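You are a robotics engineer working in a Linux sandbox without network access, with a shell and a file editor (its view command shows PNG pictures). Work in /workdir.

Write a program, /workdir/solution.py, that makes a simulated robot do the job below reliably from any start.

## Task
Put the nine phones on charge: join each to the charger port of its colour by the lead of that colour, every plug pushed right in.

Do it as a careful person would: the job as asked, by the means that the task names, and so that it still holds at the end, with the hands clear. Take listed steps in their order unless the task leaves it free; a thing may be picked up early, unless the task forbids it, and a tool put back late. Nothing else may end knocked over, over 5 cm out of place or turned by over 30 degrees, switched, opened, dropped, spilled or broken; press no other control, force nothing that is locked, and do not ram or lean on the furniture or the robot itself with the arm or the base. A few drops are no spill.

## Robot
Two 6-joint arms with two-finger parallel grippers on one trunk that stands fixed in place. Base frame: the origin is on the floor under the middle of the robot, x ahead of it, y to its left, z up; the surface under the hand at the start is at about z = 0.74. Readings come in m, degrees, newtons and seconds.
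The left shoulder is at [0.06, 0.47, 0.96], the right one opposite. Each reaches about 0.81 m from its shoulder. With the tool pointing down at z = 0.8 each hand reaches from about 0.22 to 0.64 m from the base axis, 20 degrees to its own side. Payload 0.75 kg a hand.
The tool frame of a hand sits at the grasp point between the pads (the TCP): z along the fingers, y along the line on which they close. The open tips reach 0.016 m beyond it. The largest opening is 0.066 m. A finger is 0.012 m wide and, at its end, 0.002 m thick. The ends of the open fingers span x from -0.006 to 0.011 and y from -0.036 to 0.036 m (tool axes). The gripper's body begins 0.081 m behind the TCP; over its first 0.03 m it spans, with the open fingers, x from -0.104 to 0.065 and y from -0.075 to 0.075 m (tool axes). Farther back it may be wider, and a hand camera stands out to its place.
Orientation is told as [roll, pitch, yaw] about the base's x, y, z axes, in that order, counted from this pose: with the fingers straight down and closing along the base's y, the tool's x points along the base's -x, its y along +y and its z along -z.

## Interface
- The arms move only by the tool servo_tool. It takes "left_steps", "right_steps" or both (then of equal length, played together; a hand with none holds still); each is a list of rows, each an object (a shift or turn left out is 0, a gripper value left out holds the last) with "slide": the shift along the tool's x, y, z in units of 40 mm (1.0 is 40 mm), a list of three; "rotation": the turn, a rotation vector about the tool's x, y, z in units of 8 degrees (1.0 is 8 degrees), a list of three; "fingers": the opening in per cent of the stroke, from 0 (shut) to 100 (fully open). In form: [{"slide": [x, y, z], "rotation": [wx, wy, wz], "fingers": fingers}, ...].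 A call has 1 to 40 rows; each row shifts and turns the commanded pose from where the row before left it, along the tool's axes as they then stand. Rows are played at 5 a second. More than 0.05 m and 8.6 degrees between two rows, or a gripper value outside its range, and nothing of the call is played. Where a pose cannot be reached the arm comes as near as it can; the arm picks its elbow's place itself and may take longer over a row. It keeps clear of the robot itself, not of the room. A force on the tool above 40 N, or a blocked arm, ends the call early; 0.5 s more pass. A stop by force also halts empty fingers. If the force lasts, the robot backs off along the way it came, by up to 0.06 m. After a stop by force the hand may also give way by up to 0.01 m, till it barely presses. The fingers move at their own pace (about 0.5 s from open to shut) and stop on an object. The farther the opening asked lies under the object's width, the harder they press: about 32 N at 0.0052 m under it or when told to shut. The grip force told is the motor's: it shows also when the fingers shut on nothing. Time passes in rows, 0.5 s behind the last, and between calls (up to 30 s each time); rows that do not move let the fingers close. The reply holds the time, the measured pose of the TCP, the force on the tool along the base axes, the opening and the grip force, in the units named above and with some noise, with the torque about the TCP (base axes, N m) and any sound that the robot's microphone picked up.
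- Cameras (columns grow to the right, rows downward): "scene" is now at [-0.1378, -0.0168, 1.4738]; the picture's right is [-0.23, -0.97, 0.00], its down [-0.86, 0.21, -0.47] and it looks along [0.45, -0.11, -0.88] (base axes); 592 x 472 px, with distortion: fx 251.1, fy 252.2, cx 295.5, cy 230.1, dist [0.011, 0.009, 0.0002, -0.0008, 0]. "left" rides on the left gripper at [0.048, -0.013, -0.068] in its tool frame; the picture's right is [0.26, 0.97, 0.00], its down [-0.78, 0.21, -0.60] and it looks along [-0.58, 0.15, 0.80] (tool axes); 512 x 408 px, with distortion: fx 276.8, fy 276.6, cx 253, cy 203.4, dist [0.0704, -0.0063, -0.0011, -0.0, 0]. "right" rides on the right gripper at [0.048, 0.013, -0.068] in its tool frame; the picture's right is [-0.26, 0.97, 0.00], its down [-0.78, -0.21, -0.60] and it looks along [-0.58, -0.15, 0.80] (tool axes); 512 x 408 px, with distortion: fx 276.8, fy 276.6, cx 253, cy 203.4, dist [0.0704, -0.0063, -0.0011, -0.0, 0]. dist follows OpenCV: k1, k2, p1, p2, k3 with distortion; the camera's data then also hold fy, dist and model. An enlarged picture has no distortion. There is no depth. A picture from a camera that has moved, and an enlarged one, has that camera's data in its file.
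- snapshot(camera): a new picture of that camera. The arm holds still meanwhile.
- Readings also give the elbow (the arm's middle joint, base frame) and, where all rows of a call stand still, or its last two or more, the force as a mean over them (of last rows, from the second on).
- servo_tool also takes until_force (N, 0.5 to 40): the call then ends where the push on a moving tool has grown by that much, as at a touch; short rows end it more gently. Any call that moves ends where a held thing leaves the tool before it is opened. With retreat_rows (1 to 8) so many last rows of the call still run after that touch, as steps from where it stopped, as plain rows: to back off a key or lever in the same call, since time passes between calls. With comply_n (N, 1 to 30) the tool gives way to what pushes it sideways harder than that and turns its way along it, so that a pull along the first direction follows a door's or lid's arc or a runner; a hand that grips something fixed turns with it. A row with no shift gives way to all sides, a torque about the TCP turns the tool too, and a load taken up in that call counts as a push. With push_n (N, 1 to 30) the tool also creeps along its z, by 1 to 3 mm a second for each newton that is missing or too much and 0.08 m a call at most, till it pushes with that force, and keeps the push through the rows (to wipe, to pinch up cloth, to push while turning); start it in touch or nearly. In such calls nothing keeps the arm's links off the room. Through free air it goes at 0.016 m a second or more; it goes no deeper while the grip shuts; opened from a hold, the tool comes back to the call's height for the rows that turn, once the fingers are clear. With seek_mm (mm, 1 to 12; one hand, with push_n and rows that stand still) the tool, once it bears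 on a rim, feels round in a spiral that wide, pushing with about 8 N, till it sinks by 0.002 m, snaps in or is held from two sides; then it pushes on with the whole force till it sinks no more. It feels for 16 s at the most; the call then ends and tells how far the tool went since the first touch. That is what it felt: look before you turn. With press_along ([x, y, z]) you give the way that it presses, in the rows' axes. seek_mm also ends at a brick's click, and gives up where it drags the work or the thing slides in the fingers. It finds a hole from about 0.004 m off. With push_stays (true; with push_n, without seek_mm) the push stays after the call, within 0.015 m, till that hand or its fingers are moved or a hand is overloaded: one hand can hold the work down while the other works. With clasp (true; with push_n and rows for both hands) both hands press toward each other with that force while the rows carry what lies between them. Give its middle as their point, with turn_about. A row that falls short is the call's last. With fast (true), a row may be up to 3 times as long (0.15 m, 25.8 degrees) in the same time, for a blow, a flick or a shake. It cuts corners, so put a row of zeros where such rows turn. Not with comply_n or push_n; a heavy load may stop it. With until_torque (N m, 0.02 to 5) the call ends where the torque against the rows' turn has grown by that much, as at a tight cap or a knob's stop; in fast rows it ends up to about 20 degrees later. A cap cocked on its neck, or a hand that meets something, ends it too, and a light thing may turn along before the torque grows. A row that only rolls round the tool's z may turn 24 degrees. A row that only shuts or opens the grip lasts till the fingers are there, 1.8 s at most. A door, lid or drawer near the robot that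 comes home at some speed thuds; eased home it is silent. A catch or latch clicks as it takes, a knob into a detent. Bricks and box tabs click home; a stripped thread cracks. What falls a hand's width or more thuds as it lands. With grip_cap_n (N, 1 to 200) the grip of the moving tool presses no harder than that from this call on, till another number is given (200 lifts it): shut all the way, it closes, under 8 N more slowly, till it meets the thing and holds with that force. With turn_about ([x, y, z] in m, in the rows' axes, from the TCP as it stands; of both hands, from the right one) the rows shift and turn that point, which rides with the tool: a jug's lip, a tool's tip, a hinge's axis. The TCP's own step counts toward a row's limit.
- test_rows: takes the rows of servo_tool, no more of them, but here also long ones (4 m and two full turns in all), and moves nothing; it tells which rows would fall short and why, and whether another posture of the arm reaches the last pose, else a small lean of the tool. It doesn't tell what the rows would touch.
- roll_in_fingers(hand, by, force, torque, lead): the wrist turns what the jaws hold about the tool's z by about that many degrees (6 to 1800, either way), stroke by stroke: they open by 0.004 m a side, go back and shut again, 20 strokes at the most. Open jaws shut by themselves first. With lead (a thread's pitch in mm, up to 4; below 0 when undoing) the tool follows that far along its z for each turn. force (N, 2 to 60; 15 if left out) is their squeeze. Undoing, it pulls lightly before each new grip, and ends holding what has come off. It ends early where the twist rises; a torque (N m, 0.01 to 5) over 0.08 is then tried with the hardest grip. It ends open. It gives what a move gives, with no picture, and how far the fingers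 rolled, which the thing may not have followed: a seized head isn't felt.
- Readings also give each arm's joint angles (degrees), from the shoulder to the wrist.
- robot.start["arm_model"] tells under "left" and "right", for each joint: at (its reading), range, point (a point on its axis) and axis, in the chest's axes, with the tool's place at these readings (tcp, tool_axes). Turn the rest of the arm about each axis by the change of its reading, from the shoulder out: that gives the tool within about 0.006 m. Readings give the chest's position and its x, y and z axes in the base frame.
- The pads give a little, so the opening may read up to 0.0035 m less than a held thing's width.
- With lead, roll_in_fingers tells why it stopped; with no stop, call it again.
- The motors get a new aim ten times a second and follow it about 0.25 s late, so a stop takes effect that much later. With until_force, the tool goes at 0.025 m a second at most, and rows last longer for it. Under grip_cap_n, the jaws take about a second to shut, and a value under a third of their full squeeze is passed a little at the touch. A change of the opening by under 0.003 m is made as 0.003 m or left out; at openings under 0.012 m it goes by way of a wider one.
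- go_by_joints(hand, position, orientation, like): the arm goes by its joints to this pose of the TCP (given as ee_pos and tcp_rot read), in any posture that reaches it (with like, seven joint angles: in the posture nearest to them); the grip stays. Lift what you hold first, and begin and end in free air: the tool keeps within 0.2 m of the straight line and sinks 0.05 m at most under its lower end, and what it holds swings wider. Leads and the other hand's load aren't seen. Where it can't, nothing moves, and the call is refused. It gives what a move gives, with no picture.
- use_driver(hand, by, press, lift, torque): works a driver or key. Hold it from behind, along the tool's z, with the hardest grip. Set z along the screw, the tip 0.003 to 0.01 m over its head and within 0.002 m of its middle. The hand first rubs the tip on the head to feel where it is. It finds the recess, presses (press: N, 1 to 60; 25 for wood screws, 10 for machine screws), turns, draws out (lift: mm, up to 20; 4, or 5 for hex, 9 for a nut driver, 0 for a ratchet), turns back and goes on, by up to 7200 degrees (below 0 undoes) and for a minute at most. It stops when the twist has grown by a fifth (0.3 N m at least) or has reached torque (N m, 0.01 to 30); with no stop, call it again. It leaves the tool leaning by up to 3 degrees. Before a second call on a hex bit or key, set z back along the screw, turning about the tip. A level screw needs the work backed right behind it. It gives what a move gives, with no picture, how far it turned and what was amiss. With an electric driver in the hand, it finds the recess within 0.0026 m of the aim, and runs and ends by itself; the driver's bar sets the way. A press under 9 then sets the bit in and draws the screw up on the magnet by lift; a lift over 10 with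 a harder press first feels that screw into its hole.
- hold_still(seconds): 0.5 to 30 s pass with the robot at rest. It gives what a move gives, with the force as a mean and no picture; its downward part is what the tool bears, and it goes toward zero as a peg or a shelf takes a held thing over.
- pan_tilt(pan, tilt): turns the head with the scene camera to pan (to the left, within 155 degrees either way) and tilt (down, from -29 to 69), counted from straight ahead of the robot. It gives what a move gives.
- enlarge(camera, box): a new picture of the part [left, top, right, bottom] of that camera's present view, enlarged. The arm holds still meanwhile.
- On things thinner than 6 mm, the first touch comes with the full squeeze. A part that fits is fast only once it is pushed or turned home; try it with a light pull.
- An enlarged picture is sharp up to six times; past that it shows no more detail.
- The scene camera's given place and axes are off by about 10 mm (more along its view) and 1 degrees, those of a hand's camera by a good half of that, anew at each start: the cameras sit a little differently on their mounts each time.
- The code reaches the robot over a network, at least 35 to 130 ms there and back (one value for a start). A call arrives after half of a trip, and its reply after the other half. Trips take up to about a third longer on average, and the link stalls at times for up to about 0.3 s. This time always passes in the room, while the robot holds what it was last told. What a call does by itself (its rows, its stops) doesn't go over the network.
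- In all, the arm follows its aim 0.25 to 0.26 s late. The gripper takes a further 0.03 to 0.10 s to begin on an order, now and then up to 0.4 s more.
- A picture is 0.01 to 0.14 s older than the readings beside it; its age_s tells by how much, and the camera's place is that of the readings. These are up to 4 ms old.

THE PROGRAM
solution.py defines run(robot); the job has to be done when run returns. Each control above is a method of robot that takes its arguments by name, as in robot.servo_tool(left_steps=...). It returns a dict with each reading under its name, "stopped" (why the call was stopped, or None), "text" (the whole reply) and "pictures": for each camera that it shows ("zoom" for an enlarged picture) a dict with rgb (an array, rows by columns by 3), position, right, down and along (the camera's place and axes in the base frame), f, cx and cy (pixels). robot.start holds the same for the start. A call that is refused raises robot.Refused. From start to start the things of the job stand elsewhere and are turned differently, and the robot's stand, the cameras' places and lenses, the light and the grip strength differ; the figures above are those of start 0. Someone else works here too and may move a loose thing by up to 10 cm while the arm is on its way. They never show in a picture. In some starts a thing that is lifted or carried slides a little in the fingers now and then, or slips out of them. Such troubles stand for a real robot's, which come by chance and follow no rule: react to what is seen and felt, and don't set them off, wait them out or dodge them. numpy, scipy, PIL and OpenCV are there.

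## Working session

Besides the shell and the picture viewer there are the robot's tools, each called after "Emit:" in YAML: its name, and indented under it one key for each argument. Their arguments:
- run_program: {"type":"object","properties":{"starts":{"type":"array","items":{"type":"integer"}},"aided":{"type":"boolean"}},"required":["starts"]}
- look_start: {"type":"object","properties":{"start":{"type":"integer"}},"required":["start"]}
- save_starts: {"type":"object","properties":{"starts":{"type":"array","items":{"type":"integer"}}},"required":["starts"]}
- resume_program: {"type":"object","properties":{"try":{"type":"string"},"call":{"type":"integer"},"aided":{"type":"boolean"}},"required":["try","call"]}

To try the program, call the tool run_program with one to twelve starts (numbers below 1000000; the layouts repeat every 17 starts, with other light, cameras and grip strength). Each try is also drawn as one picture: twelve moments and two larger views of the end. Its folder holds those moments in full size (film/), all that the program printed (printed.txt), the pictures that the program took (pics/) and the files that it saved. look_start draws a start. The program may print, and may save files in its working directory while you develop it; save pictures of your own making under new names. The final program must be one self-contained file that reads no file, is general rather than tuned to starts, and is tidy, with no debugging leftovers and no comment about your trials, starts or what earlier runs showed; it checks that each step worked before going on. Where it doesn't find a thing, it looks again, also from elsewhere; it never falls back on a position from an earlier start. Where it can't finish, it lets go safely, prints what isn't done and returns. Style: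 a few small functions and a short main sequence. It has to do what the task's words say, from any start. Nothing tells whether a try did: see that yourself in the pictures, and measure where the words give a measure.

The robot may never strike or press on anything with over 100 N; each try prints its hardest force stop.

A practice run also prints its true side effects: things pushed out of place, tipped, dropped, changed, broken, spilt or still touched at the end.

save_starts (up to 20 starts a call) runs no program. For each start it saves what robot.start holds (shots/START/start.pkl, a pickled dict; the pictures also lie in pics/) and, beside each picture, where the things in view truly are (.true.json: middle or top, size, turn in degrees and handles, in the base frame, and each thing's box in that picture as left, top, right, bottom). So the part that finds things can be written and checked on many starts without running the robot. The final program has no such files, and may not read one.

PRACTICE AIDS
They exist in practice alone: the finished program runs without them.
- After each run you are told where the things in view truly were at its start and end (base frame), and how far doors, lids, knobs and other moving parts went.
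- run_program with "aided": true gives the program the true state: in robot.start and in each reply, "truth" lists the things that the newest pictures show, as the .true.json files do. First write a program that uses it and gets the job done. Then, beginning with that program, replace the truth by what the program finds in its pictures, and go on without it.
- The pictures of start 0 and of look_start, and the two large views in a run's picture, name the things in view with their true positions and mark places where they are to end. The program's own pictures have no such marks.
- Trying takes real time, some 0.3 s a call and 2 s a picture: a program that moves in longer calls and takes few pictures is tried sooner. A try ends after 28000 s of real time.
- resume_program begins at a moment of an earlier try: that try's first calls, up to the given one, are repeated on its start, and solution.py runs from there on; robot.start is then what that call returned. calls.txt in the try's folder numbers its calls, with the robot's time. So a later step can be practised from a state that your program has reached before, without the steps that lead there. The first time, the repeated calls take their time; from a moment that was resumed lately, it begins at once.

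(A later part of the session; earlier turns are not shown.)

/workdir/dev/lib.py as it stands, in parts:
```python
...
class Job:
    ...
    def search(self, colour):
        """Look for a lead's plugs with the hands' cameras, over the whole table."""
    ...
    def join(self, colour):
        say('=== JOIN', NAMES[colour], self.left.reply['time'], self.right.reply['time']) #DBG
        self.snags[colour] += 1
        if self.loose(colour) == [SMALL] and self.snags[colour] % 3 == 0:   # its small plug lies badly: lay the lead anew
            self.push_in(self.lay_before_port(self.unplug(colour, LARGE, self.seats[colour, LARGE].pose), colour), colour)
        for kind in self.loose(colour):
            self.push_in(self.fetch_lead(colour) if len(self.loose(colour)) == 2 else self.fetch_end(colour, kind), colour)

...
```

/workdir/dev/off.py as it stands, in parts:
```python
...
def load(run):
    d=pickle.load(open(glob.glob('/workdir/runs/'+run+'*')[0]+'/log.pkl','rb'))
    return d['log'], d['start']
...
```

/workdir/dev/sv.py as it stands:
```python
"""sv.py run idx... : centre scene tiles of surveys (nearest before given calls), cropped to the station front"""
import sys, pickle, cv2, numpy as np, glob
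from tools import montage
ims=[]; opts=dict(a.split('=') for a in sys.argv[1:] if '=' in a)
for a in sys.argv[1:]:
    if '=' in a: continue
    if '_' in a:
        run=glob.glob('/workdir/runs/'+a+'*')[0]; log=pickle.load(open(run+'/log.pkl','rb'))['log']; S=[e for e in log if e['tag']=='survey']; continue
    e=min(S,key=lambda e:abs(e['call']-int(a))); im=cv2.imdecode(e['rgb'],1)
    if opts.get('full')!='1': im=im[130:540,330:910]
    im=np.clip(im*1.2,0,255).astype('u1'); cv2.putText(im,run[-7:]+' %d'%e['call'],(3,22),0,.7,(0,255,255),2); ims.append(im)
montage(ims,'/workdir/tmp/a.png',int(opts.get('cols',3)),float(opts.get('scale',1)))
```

View /workdir/start0/pics/000_scene.png

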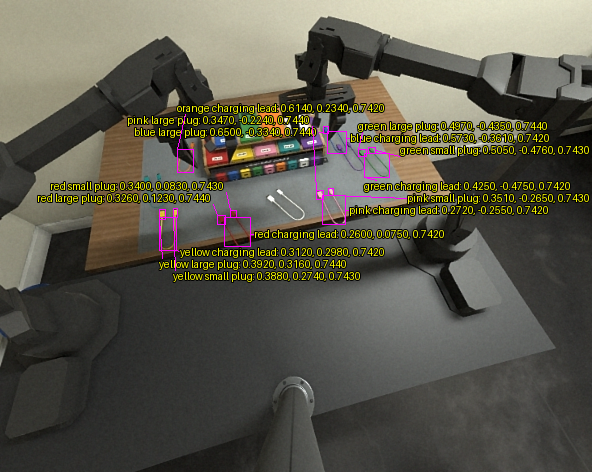

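```bash
cd /workdir; sed -n '/=== JOIN orange/,/=== JOIN white/p' runs/028_start63/log.txt | grep -v " gap " | cut -c1-150 | head -230
```

```text
642 === JOIN orange 738.4 627.6
649 locate orange {'large': (array([ 85.89, 300.86]), -6), 'small': (array([ 76.87, 258.96]), -6)}
652    fit 1.0 [ 1.71 -0.18 -2.65 -0.57 -0.63 -1.81]
652    spot 0.88 [-1.3   1.72 -2.65]
652   pick left 20 [ 84.57 302.57 -19.63] [-0.6 -0.6 -7.4]
654    fit 1.0 [-0.86  1.02  0.82 -0.05  0.98  0.11]
657    at grip [ 0.61  1.28  0.04  0.03  0.19 -0.43] [4.7, -1.3, -1.2]
663 CROSSED
667 CROSSED
673    held 1.0 [ 0.3  -0.02  0.26  0.23 -0.23 -0.5 ] 0.0148
675    port 0.96 0.93 [ 2.88  0.12 -1.81 -0.09 -0.1  -0.01] nose [-22.61  -3.22  -0.01]
677    port 0.94 0.93 [ 3.26  0.28 -1.71 -0.12 -0.13 -0.01] nose [-16.16  -5.36   3.04]
685    press 5 [5.05 1.62 0.15] [-13.0, 10.1, 2.7] 0
686    press 9 [ 5.19  1.13 -0.09] [-20.8, 14.2, 4.2] 0
687    press 13 [ 5.29  0.84 -0.29] [-23.0, 12.7, 4.5] 0
688 MISSED (0, 0)
695    press 5 [ 5.06 -0.22  2.19] [-13.6, 11.5, 2.8] 0
696    press 9 [ 5.16 -0.33  2.09] [-19.6, 13.1, 4.8] 0
697    press 13 [ 5.22 -0.78  1.39] [-22.2, 13.6, 6.7] 0
698 MISSED (0, 0)
705    press 5 [ 5.01  2.8  -0.09] [-10.0, 6.6, 1.6] 0
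706    press 9 [ 5.24  1.74 -0.17] [-15.0, 7.6, 4.2] 0
707    press 13 [ 5.24  1.55 -0.27] [-23.1, 14.1, 2.9] 0
708 MISSED (0, 0)
713    press 5 [ 4.87  3.39 -1.83] [-12.9, 10.9, 2.5] 0
714    press 9 [ 7.18  1.54 -2.86] [-14.7, 9.8, 1.0] 0
715    press 13 [ 9.16  1.09 -2.72] [-16.6, 8.0, 1.6] 0
716    press 17 [10.05  1.01 -2.73] [-25.9, 15.0, 1.8] 0
717   TEXT 825.5 heard: snap
717    press 21 [14.2   1.56 -2.72] [-23.4, 8.8, -2.0] 1
718    IN [14.08  1.26 -2.77]
721    fit 0.99 [-0.66 -0.52  0.06 -0.05  0.27  0.  ]
725 locate orange {'small': (array([ -69.62, -161.64]), -42)}
728    fit 0.99 [ 3.9   1.21 -4.09 -0.22 -0.44 -0.51]
728    spot 0.88 [ 4.75 -2.66 -4.09]
728   pick left 30 [ -64.86 -164.27  -21.82] [ -0.37  -0.34 -42.1 ]
730    fit 1.0 [-0.38  0.99  1.17 -0.09  0.82  0.03]
734    at grip [-0.33  2.16  0.36 -0.11  0.05 -0.07] [-2.7, 6.5, -0.9]
739    held 0.85 [ 0.61 -0.1   0.5   0.08  0.69 -0.59] 0.0108
741    port 1.0 1.0 [ 1.68  0.76 -0.91  0.05 -0.04 -0.01] nose [-25.12  -4.81  -4.23]
743    port 0.99 1.0 [ 1.68  0.26 -0.39  0.01 -0.06 -0.  ] nose [-14.84  -4.37   0.7 ]
752    press 5 [ 3.85 -0.02  1.7 ] [-13.1, 7.5, 2.5] 0
753    press 9 [ 4.08 -0.63  1.06] [-19.0, 11.4, 1.6] 0
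754    press 13 [ 4.19 -0.93  0.96] [-11.6, -0.6, 4.7] 0
755 MISSED (0, 0)
762    press 5 [ 3.6   0.99 -0.24] [-11.8, 9.4, -0.3] 0
763    press 9 [ 4.87  0.61 -1.4 ] [-19.6, 13.0, -0.1] 0
764    press 13 [ 6.63  0.32 -1.4 ] [-24.8, 13.3, -0.5] 0
765   TEXT 878.0 heard: snap
765    press 17 [10.49  1.08  0.31] [-22.7, 11.8, 0.0] 1
766    IN [10.25  0.92  0.52]
769    fit 0.99 [-0.5  -0.64 -1.08  0.09  0.23 -0.22]
769 === JOIN teal 881.9 627.6
776 locate teal {'large': (array([196.89, 371.14]), 6), 'small': (array([195.93, 327.  ]), 0)}
779    fit 1.0 [ 2.53 -0.39 -3.18 -0.58 -0.53 -3.32]
779    spot 0.9 [-2.45  3.96 -3.18]
779   pick left 30 [194.41 375.08 -20.16] [-0.55 -0.56  3.09]
781    fit 0.99 [-0.78  0.61  0.81  0.1   1.17  0.18]
785    at grip [ 1.39  2.77  0.35 -0.09  0.09 -0.44] [8.4, 0.4, -3.9]
791 CROSSED
795 CROSSED
799 CROSSED
801    held 1.0 [ 0.02 -0.   -0.01  0.44 -0.4  -0.42] 0.0151
803    port 0.56 0.58 [ 1.71 -3.81 -1.35 -0.07 -0.07 -0.  ] nose [-24.8   -4.78   1.67]
805    port not found 0.28
814    press 5 [ 6.24  4.31 -2.07] [-10.3, 12.1, 0.6] 0
815 MISSED (0, 0)
820    press 5 [5.5  2.15 0.67] [-11.3, 11.5, 3.4] 0
821    press 9 [ 5.49  1.31 -0.09] [-18.1, 13.4, 4.6] 0
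822    press 13 [ 5.55  1.04 -0.29] [-23.1, 17.5, 4.4] 0
823 MISSED (0, 0)
828    press 5 [5.32 2.16 0.82] [-11.4, 12.5, 3.5] 0
829    press 9 [ 5.46  0.38 -0.19] [-18.2, 13.6, 3.6] 0
830    press 13 [ 5.57 -0.35 -0.1 ] [-13.2, 1.8, 2.7] 0
831 MISSED (0, 0)
838    press 5 [5.33 1.71 0.02] [-10.4, 10.1, 1.5] 0
839    press 9 [ 5.58  0.24 -0.15] [-17.7, 15.1, 3.6] 0
840    press 13 [ 5.66  0.13 -0.2 ] [-21.7, 13.7, 4.0] 0
841 MISSED (0, -1)
845    held 1.0 [-0.05  0.01 -0.21 -0.08  0.76 -0.09] 0.0148
847    port 1.0 0.92 [ 2.9   2.99 -1.62  0.12 -0.08 -0.01] nose [-22.29  -4.95  -4.07]
849    port 0.99 0.92 [ 3.1   0.7  -0.8   0.09 -0.11  0.  ] nose [-15.98  -4.66   0.06]
858    press 5 [5.22 0.95 1.76] [-13.2, 13.9, 4.0] 0
859    press 9 [ 5.46 -1.21  1.14] [-17.0, 12.4, 4.8] 0
860    press 13 [ 5.46 -1.21  1.14] [-19.7, 10.9, 3.6] 0
861 MISSED (0, 0)
868    press 5 [5.22 1.25 2.76] [-12.6, 13.3, 3.8] 0
869    press 9 [5.4  0.8  2.41] [-16.4, 13.1, 4.7] 0
870    press 13 [5.49 0.34 2.45] [-18.1, 9.0, 4.5] 0
871 MISSED (1.3, 0)
878    press 5 [ 5.22 -1.02  1.09] [-11.9, 10.6, 1.6] 0
879    press 9 [ 5.48 -1.2   1.  ] [-22.3, 18.8, 7.4] 0
880    press 13 [ 5.48 -1.31  0.99] [-22.3, 13.7, 4.4] 0
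881 MISSED (-1.3, 0)
888    press 5 [5.13 0.8  3.86] [-11.6, 11.7, 3.7] 0
889    press 9 [5.31 0.44 3.61] [-14.6, 9.2, 3.4] 0
890    press 13 [ 5.48 -0.27  3.1 ] [-24.2, 15.7, 4.9] 0
891 MISSED (0, 1.2)
895    held 1.0 [ 0.01 -0.   -0.03 -0.1  -0.07  0.  ] 0.0148
897    port 0.99 0.92 [ 2.96  1.09 -1.6   0.08 -0.08 -0.01] nose [-21.89  -2.66  -2.58]
899    port 1.0 0.92 [ 3.17  0.24 -0.81  0.08 -0.11 -0.  ] nose [-18.07  -4.44   0.66]
908    press 5 [5.18 1.54 1.17] [-12.2, 13.4, 1.6] 0
909    press 9 [5.37 1.16 1.02] [-20.4, 17.1, 4.2] 0
910    press 13 [5.37 0.96 1.22] [-18.2, 8.3, 4.5] 0
911 MISSED (0, 0)
918    press 5 [ 5.31 -1.35  2.15] [-11.5, 11.3, 4.9] 0
919 MISSED (0, -1.8)
925    press 5 [5.2  2.66 2.62] [-11.2, 12.1, 3.7] 0
926    press 9 [5.49 1.16 1.47] [-19.2, 16.7, 5.1] 0
927    press 13 [5.49 1.06 1.47] [-21.9, 13.6, 3.1] 0
928 MISSED (1.3, 1)
935    press 5 [5.38 0.42 1.91] [-13.7, 13.4, 4.4] 0
936    press 9 [ 5.57 -0.79  1.15] [-18.4, 16.6, 5.4] 0
937    press 13 [ 5.67 -0.89  1.15] [-18.1, 8.5, 4.3] 0
938 MISSED (-1.3, 1)
940 TROUBLE the teal large plug does not go in
947 === JOIN teal 1075.7 627.6
953 locate teal {'large': (array([ -35.59, -126.38]), -18), 'small': (array([-29.36, -66.62]), 48)}
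956    fit 0.86 [ 3.97 -0.53 -3.96 -0.38  6.01 -2.99]
956    spot 0.86 [ 3.99 -0.49 -3.96]
956   pick right 30 [ -31.61 -126.97  -20.95] [  0.32   6.03 -16.37]
958    fit 0.93 [-2.09  0.41  1.19  0.03  1.79 -0.13]
962    at grip [-1.95 -0.54 -0.32  0.34 -0.01  0.34] [1.7, 2.8, -4.0]
970    held 0.94 [ 0.67 -0.02  0.07 -0.06  0.08  0.15] 0.0148
972    port 1.0 0.93 [ 1.29  0.39 -1.39 -0.07 -0.04  0.01] nose [-22.68   5.18  -1.38]
974    port 1.0 0.93 [ 1.6   0.05 -0.33 -0.09 -0.05  0.01] nose [-15.03   1.79  -0.89]
983    press 5 [ 4.31  0.26 -1.25] [-11.6, -12.1, 2.2] 0
984    press 9 [ 6.05  0.82 -1.34] [-14.8, -11.8, 1.3] 0
985    press 13 [ 7.08  1.26 -1.37] [-20.0, -15.2, 2.8] 0
986    press 17 [ 7.77  1.47 -1.21] [-23.0, -13.1, 3.6] 0
987   TEXT 1116.6 heard: snap
987    press 21 [12.11  0.97 -1.13] [-22.0, -7.9, -0.4] 1
988    IN [12.08 -0.01 -1.03]
991    fit 0.97 [-0.8   0.11 -0.02  0.04 -0.94 -0.34]
995 locate teal {'small': (array([ -59.36, -217.38]), -48)}
998    fit 0.82 [ 2.95 -0.17 -2.9  -0.79 -3.44 -1.71]
998    spot 0.87 [ 4.64 -4.53 -2.9 ]
998   pick right 30 [ -54.83 -222.02  -20.63] [ -2.06  -2.98 -45.09]
1000    fit 0.71 [ 0.91 -0.59  0.27  0.56  0.02  0.6 ]
1004    at grip [-3.38  0.16 -1.11 -0.01 -0.4   0.2 ] [-5.3, -9.0, 6.8]
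1010    held 0.95 [-1.88  0.01  2.73 -0.09  3.61  0.07] 0.0112
1010 TROUBLE the teal small plug sits badly in the fingers
1017 === JOIN teal 1075.7 1154.6
1020    fit 0.8 [-0.68 -0.15 -0.02 -0.23 -0.34 -0.43]
1024    at grip [ 0.74 -1.09  1.86  0.24 -0.13  0.12] [0.0, -0.9, -3.9]
1027    pull 5 [ 8.12 -0.83  0.86] 0
1028    pull 9 [ 8.04 -1.26  0.81] 0
1029    pull 13 [ 6.25 -1.1   0.81] 0
1030   TEXT 1171.6 heard: pop
1030    pull 17 [-32.47  23.59  -3.89] 1
1033   TEXT 1176.9 heard: pop, pop
1038    held 0.73 [ 0.3   0.12 -1.52  0.55  4.67 -0.35] 0.0151
1040    port not found 0.26
1042    port not found 0.43
1044    port not found 0.34
1044 TROUBLE the port for the teal large plug is not in view
1051 === JOIN teal 1075.7 1198.0
1057 locate teal {'large': (array([ -38.29, -123.28]), -12), 'small': (array([ -52.93, -201.04]), -24)}
1060    fit 0.9 [ 1.12  0.87 -3.46 -0.5   9.56  0.57]
1060    spot 0.87 [ 3.22 -1.65 -3.46]
1060   pick right 30 [ -35.11 -125.    -20.45] [  0.62   9.57 -12.8 ]
1062    fit 0.48 [-1.44  0.5   0.77  0.1  -0.53 -0.31]
1066    at grip [-1.69  1.63 -1.23 -0.38 -0.37  0.03] [-5.9, -9.5, 5.5]
1075    held 0.85 [-0.39 -0.01  1.38 -0.32 -8.91  0.08] 0.0151
1077    port not found 0.36
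1079    port not found 0.3
1081    port not found 0.37
1081 TROUBLE the port for the teal large plug is not in view
1088 === JOIN teal 1075.7 1238.5
1094 locate teal {'large': (array([ -47.59, -129.38]), -18), 'small': (array([ -57.93, -196.04]), -24)}
1097    fit 0.82 [ 3.17 -0.17 -4.46 -0.33  6.6  -2.  ]
1097    spot 0.85 [11.28 -2.97 -4.46]
1097   pick right 30 [ -36.38 -132.63  -21.44] [  0.44   6.61 -15.38]
1099    fit 0.7 [-3.26  0.28  2.15 -0.27 -2.82  0.04]
1101    at grip [-0.65 -0.8   0.14  0.31 -0.17  0.05] [0.3, -1.5, 5.0]
1109    held 0.78 [-0.61 -0.21  1.25 -0.73 -2.37  0.29] 0.0155
1111    port 1.0 0.86 [ 1.34 -0.19 -0.78 -0.09 -0.06  0.01] nose [-23.11   7.15  -2.82]
1113    port 1.0 0.93 [ 1.6   0.2  -0.9  -0.08 -0.03  0.02] nose [-14.38   3.6   -0.24]
1122    press 5 [4.4  0.85 0.35] [-7.5, -5.0, -0.4] 0
1123    press 9 [5.11 0.98 0.55] [-16.3, -12.1, 1.8] 0
1124    press 13 [6.35 0.97 0.47] [-19.0, -13.6, 2.4] 0
1125    press 17 [7.35 1.5  0.52] [-24.1, -14.5, 1.2] 0
1126    press 21 [7.77 1.64 0.56] [-23.8, -8.6, 0.3] 0
1127   TEXT 1279.2 heard: snap
1127    press 25 [11.81  0.95  0.61] [-23.6, -6.9, -2.3] 1
1128    IN [11.92 -0.28  0.45]
1131    fit 0.97 [-0.59  0.09 -1.39 -0.86  1.22 -0.28]
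1135 locate teal {'small': (array([ -49.97, -202.83]), -36)}
1138    fit 0.91 [ 1.8   1.05 -1.88 -0.55 -2.08  1.28]
1138    spot 0.89 [ 3.94 -3.41 -1.88]
1138   pick right 30 [ -46.12 -206.33  -19.61] [ -1.21  -1.83 -36.11]
1140    fit 0.94 [-2.16 -0.01  1.4   0.19  2.02  0.03]
1143    at grip [-0.41  0.08 -0.37  0.12 -0.1  -0.06] [5.5, 9.4, -5.0]
1148    held 0.81 [ 1.43 -0.04  0.72 -0.02  0.25 -0.21] 0.0108
1150    port 1.0 1.0 [ 0.65  0.59  0.11 -0.06 -0.03 -0.  ] nose [-22.59   3.2   -4.7 ]
1152    port 0.99 1.0 [ 0.71  0.31  0.02 -0.02 -0.05 -0.  ] nose [-11.96   0.98  -1.87]
1161    press 5 [ 4.07 -0.18 -0.63] [-14.8, -15.4, 3.5] 0
1162    press 9 [ 5.75  1.41 -0.58] [-20.6, -17.1, 3.6] 0
1163    press 13 [ 5.7   1.73 -0.5 ] [-14.1, -2.9, 3.0] 0
1164    press 17 [ 6.11  1.84 -0.49] [-19.9, -8.7, 2.7] 0
1165   TEXT 1320.0 heard: snap
1165    press 21 [10.05  0.81  0.69] [-21.3, -6.3, -0.5] 1
1166    IN [10.14 -0.05 -0.67]
1169    fit 0.98 [-1.24  0.28  0.21  0.08 -0.28 -0.26]
1172    fit 0.99 [-0.65 -0.97  0.21 -0.27  0.07 -1.57]
1174    fit 0.98 [-1.54 -1.45 -1.21 -0.07  0.73 -0.07]
1176    fit 0.98 [-0.41 -0.91 -0.25 -0.07 -0.87 -0.29]
1178    fit 0.99 [-1.17 -1.22 -0.64  0.31  0.63  0.08]
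1180    fit 0.82 [-0.87 -1.41 -0.87 -0.35  0.94  0.11]
1182    fit 1.0 [-1.44 -1.39 -0.94  0.35  0.71  0.33]
1184    fit 0.99 [-0.53 -0.92 -0.68 -0.4  -0.28  0.01]
1186    fit 0.99 [-1.55 -1.65 -0.97  0.45  1.01  0.12]
1188    fit 0.98 [-1.32 -1.02 -0.75  0.02  0.98 -0.07]
1190    fit 0.99 [-1.61 -1.41 -0.33 -0.41  0.46  0.27]
1192    fit 0.34 [ 7.83  1.54 -5.72 -0.91 -0.94  1.37]
1193 GONE the orange large plug
1195    fit 0.34 [-2.66 -1.16 -0.27 -0.23 -0.29  0.45]
1199    fit 0.88 [-0.08 -0.1  -1.41 -0.8   0.45 -0.35]
1201    fit 0.92 [-0.62  0.24 -0.03 -0.09 -0.93 -0.31]
1201 === JOIN white 1352.8 1358.8
1363 === JOIN orange 1352.8 1534.2
1384 TROUBLE the orange lead is not in view
1385 === JOIN orange 1551.4 1565.0
1405 TROUBLE the orange lead is not in view
1406 === JOIN orange 1577.6 1591.2
1426 TROUBLE the orange lead is not in view
1427 === JOIN orange 1603.8 1617.5
1447 TROUBLE the orange lead is not in view
1448 === JOIN orange 1630.5 1644.0
1468 TROUBLE the orange lead is not in view
```

```bash
cd /workdir/dev; python sv.py 028_start63 319 663 667 671 775 791 795 799 950 cols=3
```

```text
(no output)
```

View /workdir/tmp/a.png

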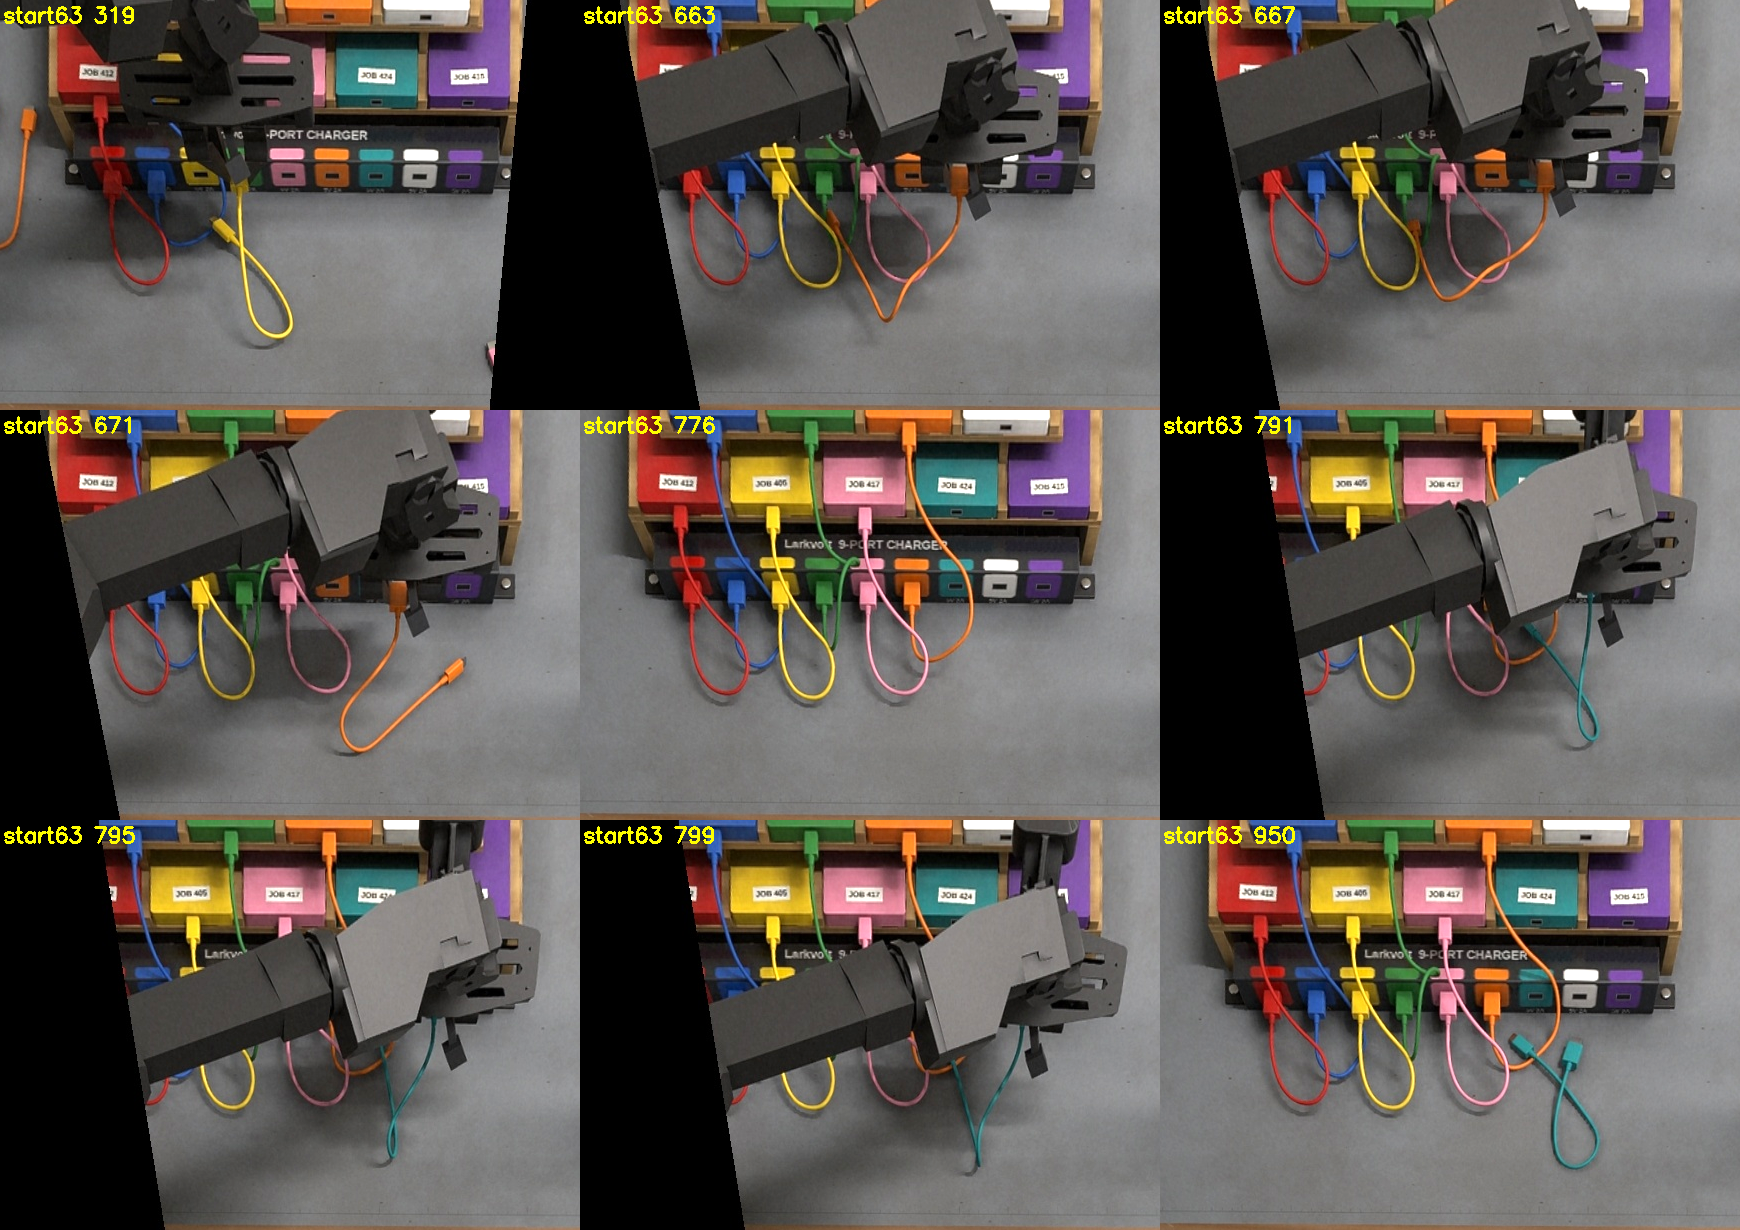

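```bash
cd /workdir/dev; cat > a26.py <<'EOF'
import sys,re,glob,numpy as np
np.set_printoptions(precision=1,suppress=True,linewidth=200)
vec=lambda s:np.array(s.split(),float)
for d in sorted(sum([glob.glob('/workdir/runs/%s_start*'%r) for r in sys.argv[1:]],[])):
    print('==',d[-12:])
    side=None;pecks=[];cur=[];col=''
    for l in open(d+'/log.txt'):
        if 'JOIN' in l: col=l.split()[3]
        m=re.search(r'pick (left|right) (-?\d+)',l)
        if m: side=m[1][0]+m[2]
        m=re.search(r'held [\d.]+ \[(.*?)\] ([\d.]+)',l)
        if m: kind='L' if float(m[2])>.013 else 's'
        m=re.search(r' port [\d.]+ [\d.]+ \[(.*?)\]',l)
        if m: port=vec(m[1])
        m=re.search(r'gap \S+ \[(.*?)\]',l)
        if m: gap=vec(m[1])
        m=re.search(r'press (\d+) \[(.*?)\]',l)
        if m: cur.append(vec(m[2]))
        if 'MISSED' in l: pecks.append('m%s'%cur[0]+'>%.1f'%cur[-1][0]); cur=[]
        m=re.search(r' IN \[(.*?)\]',l)
        if m:
            v=vec(m[1]); n=9 if kind=='L' else 6.5
            print('%-6s %s %s vis %4.1f seat %4.1f'%(col,kind,side,port[0],v[0]-n),'lat',v[1:],'first',cur[0],' '.join(pecks[:3]))
            pecks=[];cur=[]
EOF
python a26.py 028
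```

```text
== /028_start50
red    L l30 vis  0.8 seat  1.7 lat [ 1.1 -0.7] first [ 1.9 -0.6 -1.1] m[ 1.4  2.7 -2.3]>1.4 m[ 1.2 -1.9  0.2]>1.3
red    s l30 vis -0.1 seat  1.8 lat [-0.  1.] first [ 2.3  0.3 -0.9] m[ 1.8 -1.2 -0.8]>2.1 m[ 1.9 -1.1 -0.9]>2.2
blue   L r10 vis  0.2 seat  1.0 lat [ 0.1 -0.4] first [ 0.8 -1.8 -1.6] 
blue   s r30 vis -0.2 seat  0.3 lat [0.3 0.1] first [ 0.7  0.6 -0. ] m[ 0.5  1.3 -0.2]>1.0 m[-0.1  1.7 -0.7]>0.3
yellow L l30 vis  0.8 seat -85.1 lat [-47.5  -7.7] first [ 2.6 -0.7 -0.8] m[ 2.2 -3.   3.2]>2.2 m[ 2.  -2.3  1.4]>2.0
yellow L r30 vis  0.2 seat  0.8 lat [ 0.3 -0.5] first [ 2.4 -0.3 -0.4] 
yellow s r30 vis -0.5 seat  0.3 lat [-0.3  0.1] first [ 0.5  1.8 -0.1] 
green  L r20 vis  0.7 seat  1.7 lat [-0.3 -1.2] first [ 3.  -0.6 -0.9] 
green  s r30 vis -0.3 seat  0.6 lat [0.5 0.6] first [ 0.9  0.9 -0.3] 
pink   L r10 vis  1.0 seat  1.0 lat [-0. -0.] first [1.6 1.1 1.2] 
pink   s r30 vis -0.1 seat  0.2 lat [0.1 0.9] first [ 0.5  1.6 -0.3] 
orange L r35 vis  0.4 seat  1.3 lat [ 0.1 -1.4] first [ 3.3 -0.3 -1.6] 
orange s r30 vis -0.2 seat  0.9 lat [-0.1  0.8] first [ 1.4  0.5 -1. ] 
teal   L r30 vis  0.9 seat  2.1 lat [ 0.5 -0.5] first [ 3.9 -0.3 -0.1] 
teal   s r30 vis  0.1 seat  2.5 lat [0.4 1.7] first [2.2 0.1 0.2] 
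white  L r20 vis  1.7 seat  2.1 lat [-0.1 -0.9] first [ 3.4  0.3 -1.1] 
white  s r30 vis  0.2 seat  2.3 lat [0.  0.7] first [ 2.6  0.2 -0.5] 
purple L r30 vis  0.4 seat  2.7 lat [-0.2 -0.6] first [ 3.4 -0.5 -1. ] 
purple s r30 vis  0.2 seat  2.8 lat [0.1 0.7] first [ 3.2 -0.2 -0.9] 
== /028_start53
red    L l10 vis  0.6 seat  1.9 lat [ 0.  -1.4] first [1.8 2.  0.4] 
red    s l25 vis  0.8 seat  2.2 lat [-0.2  1.2] first [ 2.3 -1.1 -1. ] 
blue   L l30 vis  0.2 seat  1.7 lat [ 0.2 -0.7] first [ 2.1  1.3 -0.4] 
blue   s l25 vis  0.5 seat  2.0 lat [-0.5 -1.6] first [ 1.9  0.  -1.7] m[ 2.  -1.9 -0.3]>2.2
yellow L l30 vis  0.1 seat  1.4 lat [ 0.2 -0.7] first [ 3.1 -0.1 -0.9] 
yellow s l30 vis -0.0 seat  1.4 lat [-0.1  0.8] first [ 1.4  0.  -0.2] 
green  L r20 vis  0.8 seat  2.6 lat [-0.2 -1.5] first [ 4.2 -1.1 -1.6] m[ 2.3 -2.3 -3.2]>2.3
green  s l30 vis -0.3 seat  1.5 lat [-0.1  1.8] first [ 1.8 -0.5 -0.3] m[ 2.  -1.1  0.5]>2.6 m[ 1.7 -2.1  0.7]>2.4
pink   L r30 vis  0.9 seat  1.7 lat [-0.2 -0.2] first [1.8 0.2 1.6] 
pink   s r30 vis  0.1 seat  1.3 lat [-0.4 -0.5] first [ 1.4  0.1 -0.1] 
orange L l40 vis -0.2 seat  0.7 lat [-0.3 -0.4] first [ 2.2 -0.5 -0.5] 
orange s r30 vis  0.0 seat  1.3 lat [ 0.3 -0.6] first [ 1.9  0.2 -1.2] 
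teal   L r10 vis  0.9 seat  2.1 lat [-0.6 -1.4] first [ 3.6 -0.8 -1.4] m[2.4 1.4 0.8]>2.6 m[ 2.5 -0.2  0.8]>2.8 m[ 2.4 -0.6  3.6]>2.4
teal   s r30 vis  0.1 seat  2.0 lat [-0.7  0.3] first [ 2.  -1.1 -0.4] 
white  L r25 vis  0.7 seat  1.9 lat [-0.1 -0.7] first [ 3.4  0.1 -0.8] 
white  s r30 vis -0.2 seat  1.9 lat [-0.  -0.7] first [ 2.7  0.7 -0.8] m[ 2.3  0.7 -1.1]>2.7 m[ 2.2  0.8 -0.7]>2.8
purple L r30 vis  0.7 seat  1.8 lat [-0.2 -0.7] first [ 2.6  0.  -0.2] 
purple s r30 vis  0.3 seat  1.6 lat [-0.1  1.4] first [ 2.4  0.8 -0.9] 
== /028_start54
red    L l30 vis  0.6 seat  1.3 lat [0.1 0.3] first [3.3 0.1 0.1] 
red    s l25 vis  0.2 seat  1.8 lat [-0.2  2.3] first [ 2.2 -0.4  0.3] 
blue   L l30 vis  1.1 seat  2.2 lat [ 0.4 -0.1] first [ 1.8  1.5 -0.1] 
blue   s l25 vis  0.3 seat  2.0 lat [0.5 1.9] first [ 2.5 -0.7 -0.1] m[ 2.6 -1.3 -0.1]>2.9
yellow L l10 vis  1.7 seat  3.2 lat [ 0.1 -0.7] first [ 4.7 -0.3 -0.4] m[ 3.3 -1.8  1. ]>3.4 m[ 3.1 -2.3  1.5]>3.2
yellow L l10 vis  1.9 seat  2.8 lat [ 0.6 -1. ] first [ 5.2  0.6 -0.9] 
yellow s l30 vis  0.5 seat  2.2 lat [0.2 2.6] first [ 2.5 -0.   0.7] 
green  L l30 vis  2.0 seat  3.8 lat [ 0.5 -0.3] first [ 4.5 -0.4 -0.2] m[ 3.3 -2.1  1.9]>3.3
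green  s l30 vis  0.7 seat  2.7 lat [0.2 0.8] first [ 3.2 -0.7  0.3] m[2.5 2.8 0.3]>2.8
pink   L l30 vis  2.3 seat  3.3 lat [0.6 0.2] first [ 4.8 -0.6  0.3] 
pink   s l30 vis  1.6 seat  3.4 lat [0.2 2.3] first [ 3.2 -0.2  0. ] 
orange L l30 vis  1.6 seat  4.3 lat [ 0.5 -0. ] first [5.2 0.9 1. ] m[ 4.  -2.9  4.5]>4.0 m[ 4.3 -1.1  2.8]>4.3
orange s r35 vis  1.1 seat  3.1 lat [-0.7  0.3] first [3.  0.4 0.1] 
teal   L r30 vis  1.0 seat  2.3 lat [-0.9 -0.7] first [ 3.8 -0.9 -0.8] 
teal   s r30 vis  0.7 seat  3.2 lat [-1.3  0.2] first [ 3.8 -0.4 -0.4] 
white  L r30 vis  0.6 seat  1.3 lat [-0.8  0.3] first [ 2.6 -0.2  0.1] 
white  s r30 vis  0.1 seat  1.1 lat [-0.8  0.2] first [2. 1. 0.] m[2.  0.8 0.2]>2.5 m[1.5 1.9 0.3]>1.8 m[2.1 0.8 0. ]>2.5
purple L r10 vis  0.3 seat  1.3 lat [-0.7 -1. ] first [ 2.8  0.1 -0.9] 
purple s r30 vis -0.0 seat  1.2 lat [-0.5  0.7] first [ 1.7  1.  -0.6] m[ 2.2  0.4 -0.3]>2.8
== /028_start63
red    L l30 vis  0.1 seat  1.0 lat [ 0.2 -0.7] first [ 2.4 -0.2 -0.8] 
red    s l20 vis  0.6 seat  2.0 lat [0.6 1.3] first [2.2 0.3 0.2] 
blue   L l30 vis  0.2 seat  2.2 lat [ 0.9 -1.1] first [ 3.5  0.2 -0.9] 
blue   s l20 vis  1.1 seat  2.8 lat [ 0.8 -0. ] first [ 3.   1.  -0.9] m[2.8 2.8 1. ]>3.0 m[ 2.8 -0.4  1. ]>3.0 m[2.6 0.1 0.9]>2.9
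yellow L l10 vis  2.2 seat  4.0 lat [ 1.1 -2. ] first [ 4.3  1.3 -0.9] m[ 3.7 -0.7  0.2]>3.9 m[ 3.7  1.3 -0.1]>3.9 m[3.7 2.6 0.4]>3.9
yellow s l25 vis  1.1 seat  3.1 lat [0.7 0.8] first [ 3.   0.1 -0.6] 
green  L l30 vis  1.3 seat  3.6 lat [ 0.9 -0.9] first [4.2 1.3 0.1] 
green  s l25 vis  1.1 seat  3.6 lat [1.1 0.2] first [ 4.2  1.5 -0.7] 
pink   L l30 vis  1.9 seat  4.0 lat [ 1.2 -0.6] first [ 3.8 -0.4  1. ] m[3.7 0.8 0.7]>4.0 m[ 3.7 -0.3  1.2]>3.9
pink   s l30 vis  1.8 seat  4.0 lat [ 0.8 -0.5] first [ 4.6  0.3 -1.4] m[ 4.1 -0.2  1.2]>4.5
orange L l20 vis  3.3 seat  5.1 lat [ 1.3 -2.8] first [ 4.9  3.4 -1.8] m[5.  1.6 0.1]>5.3 m[ 5.1 -0.2  2.2]>5.2 m[ 5.   2.8 -0.1]>5.2
orange s l30 vis  1.7 seat  3.8 lat [0.9 0.5] first [ 3.6  1.  -0.2] m[ 3.9 -0.   1.7]>4.2
teal   L r30 vis  1.6 seat  3.1 lat [-0. -1.] first [ 4.3  0.3 -1.2] m[ 6.2  4.3 -2.1]>6.2 m[5.5 2.1 0.7]>5.5 m[5.3 2.2 0.8]>5.6
teal   L r30 vis  1.6 seat  2.9 lat [-0.3  0.5] first [4.4 0.8 0.3] 
teal   s r30 vis  0.7 seat  3.6 lat [-0.1 -0.7] first [ 4.1 -0.2 -0.6] 
white  L r30 vis  1.4 seat  1.9 lat [-0.3 -0.3] first [ 2.7 -1.  -0.3] 
white  s r30 vis  0.3 seat  2.6 lat [0.4 1.5] first [3.5 0.5 0. ] 
purple L r25 vis  0.4 seat  2.4 lat [-0.1 -0. ] first [ 3.6 -0.4  0.2] 
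purple s r30 vis -0.0 seat  2.0 lat [-0.1  2. ] first [ 2.6  0.4 -0. ] 
```

```bash
cd /workdir/dev; cat > a27.py <<'EOF'
from off import *
log,start=load('028_start50')
print(start['arm_model']['left']['range'], start['arm_model']['right']['range'])
for e in log:
    if e['tag']=='play' and 438<=e['call']<=448: print(e['call'],'cmd',np.degrees(e['path'][-1]),'q',np.degrees(e['q']), len(e['path']), e['t'])
    if e['tag']=='reply' and 443<=e['call']<=447: print('    ',e['r']['left_ee_pos'],e['r']['left_contact_force'],e['r']['left_elbow'],e['r']['stopped'])
EOF
python a27.py; sed -n '/^43[0-9] /p;/^44[0-9] /p' ../runs/028_start50/log.txt; sed -n 440,450p ../runs/028_start50/calls.txt | cut -c1-300
```

```text
[[-175.0, 175.0], [-104.0, 70.0], [0.0, 0.0], [2.0, 178.0], [-175.0, 175.0], [-105.0, 126.0], [-175.0, 175.0]] [[-175.0, 175.0], [-104.0, 70.0], [0.0, 0.0], [2.0, 178.0], [-175.0, 175.0], [-105.0, 126.0], [-175.0, 175.0]]
438 cmd [ 64.44  58.05  52.25 -33.71  58.96  71.62] q [ 64.69  58.46  53.44 -33.71  58.52  71.87] 1 524.8
439 cmd [ 65.06  58.05  51.71 -33.71  58.96  71.62] q [ 64.67  58.68  53.18 -33.58  58.58  71.75] 1 525.6
440 cmd [ 62.79  58.19  50.99 -34.22  59.02  71.26] q [ 64.57  58.99  52.55 -33.27  58.9   71.26] 2 526.7
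441 cmd [ 61.57  58.19  50.67 -34.67  58.99  71.14] q [ 64.56  59.24  52.04 -33.19  59.43  71.07] 2 527.7
442 cmd [ 60.38  58.13  50.44 -35.15  58.94  71.08] q [ 64.36  59.21  52.15 -33.27  59.19  71.08] 2 528.8
     [0.411, -0.0398, 0.782] [-21.3, 15.7, 0.1] [0.1851, 0.21, 1.0619] None
443 cmd [ 59.05  58.26  49.83 -35.55  58.99  70.78] q [ 64.2   59.33  51.97 -33.31  59.02  70.95] 2 529.8
     [0.4128, -0.0397, 0.7818] [-19.9, 12.2, -2.7] [0.1859, 0.2098, 1.0608] None
444 cmd [ 57.73  58.39  49.24 -35.95  59.03  70.48] q [ 64.05  59.47  51.77 -33.38  58.91  70.75] 2 530.9
     [0.4158, -0.0394, 0.7815] [-28.0, 13.5, -0.7] [0.1882, 0.2111, 1.0601] None
445 cmd [ 56.41  58.52  48.63 -36.35  59.07  70.19] q [ 63.75  59.75  51.25 -33.22  58.93  70.55] 2 531.9
     [0.3285, -0.0834, 0.7763] [-2.1, -3.3, 0.0] [0.1492, 0.1951, 1.061] None
446 cmd [ 63.79  58.37  50.21 -33.24  59.27  70.31] q [ 72.08  59.46  51.77 -29.67  59.34  70.44] 4 533.9
     [0.3359, -0.0779, 0.7761] [-4.3, 11.9, 2.0] [0.153, 0.1968, 1.061] None
447 cmd [ 63.79  58.37  50.21 -33.24  59.27  70.31] q [ 71.28  59.45  51.79 -29.62  59.83  70.5 ] 3 535.4
448 cmd [ 72.1   52.94  51.3  -28.78  63.75  68.81] q [ 79.    55.4   51.68 -25.06  64.1   68.84] 5 537.0
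430    press 5 [ 1.98 -2.34  1.36] [-13.1, 15.6, 3.8] 0
431    press 9 [ 2.04 -2.39  1.21] [-15.4, 14.7, 2.7] 0
432    press 13 [ 2.04 -2.4   1.31] [-17.2, 8.3, 3.2] 0
433 MISSED (0, 0)
435      gap 3 [-2.7  -2.24  2.43]
436      gap 0.5 [-0.29 -2.14  1.52]
437      gap -1.5 [ 1.91 -1.34  1.83]
438      gap -1.5 [1.72 0.1  0.77]
439      gap -1.5 [ 1.8  -0.21 -0.37]
440    press 5 [ 2.56 -0.67 -0.84] [-12.2, 15.0, 1.8] 0
441    press 9 [ 2.92 -0.28 -0.9 ] [-15.7, 15.0, 1.6] 0
442    press 13 [ 4.84  0.56 -0.95] [-14.4, 2.9, 1.2] 0
443    press 17 [ 6.68  0.54 -1.11] [-21.3, 15.7, 0.1] 0
444    press 21 [ 8.52  0.61 -1.26] [-19.9, 12.2, -2.7] 0
445   TEXT 531.9 heard: snap
445    press 25 [11.53  0.96 -1.56] [-28.0, 13.5, -0.7] 1
446   TEXT 533.9 heard: pop
446    IN [-76.11 -47.53  -7.69]
448 SHORT [ 7.24  0.27 -0.65  3.69  0.69 -0.21]
449 TROUBLE the left arm fell short
440 526.7 s servo_tool
441 527.7 s servo_tool
442 528.8 s servo_tool
443 529.8 s servo_tool
444 530.9 s servo_tool
445 531.9 s servo_tool
446 533.9 s servo_tool
447 535.4 s servo_tool
448 537.0 s servo_tool
449 537.9 s go_by_joints
450 543.5 s servo_tool
```

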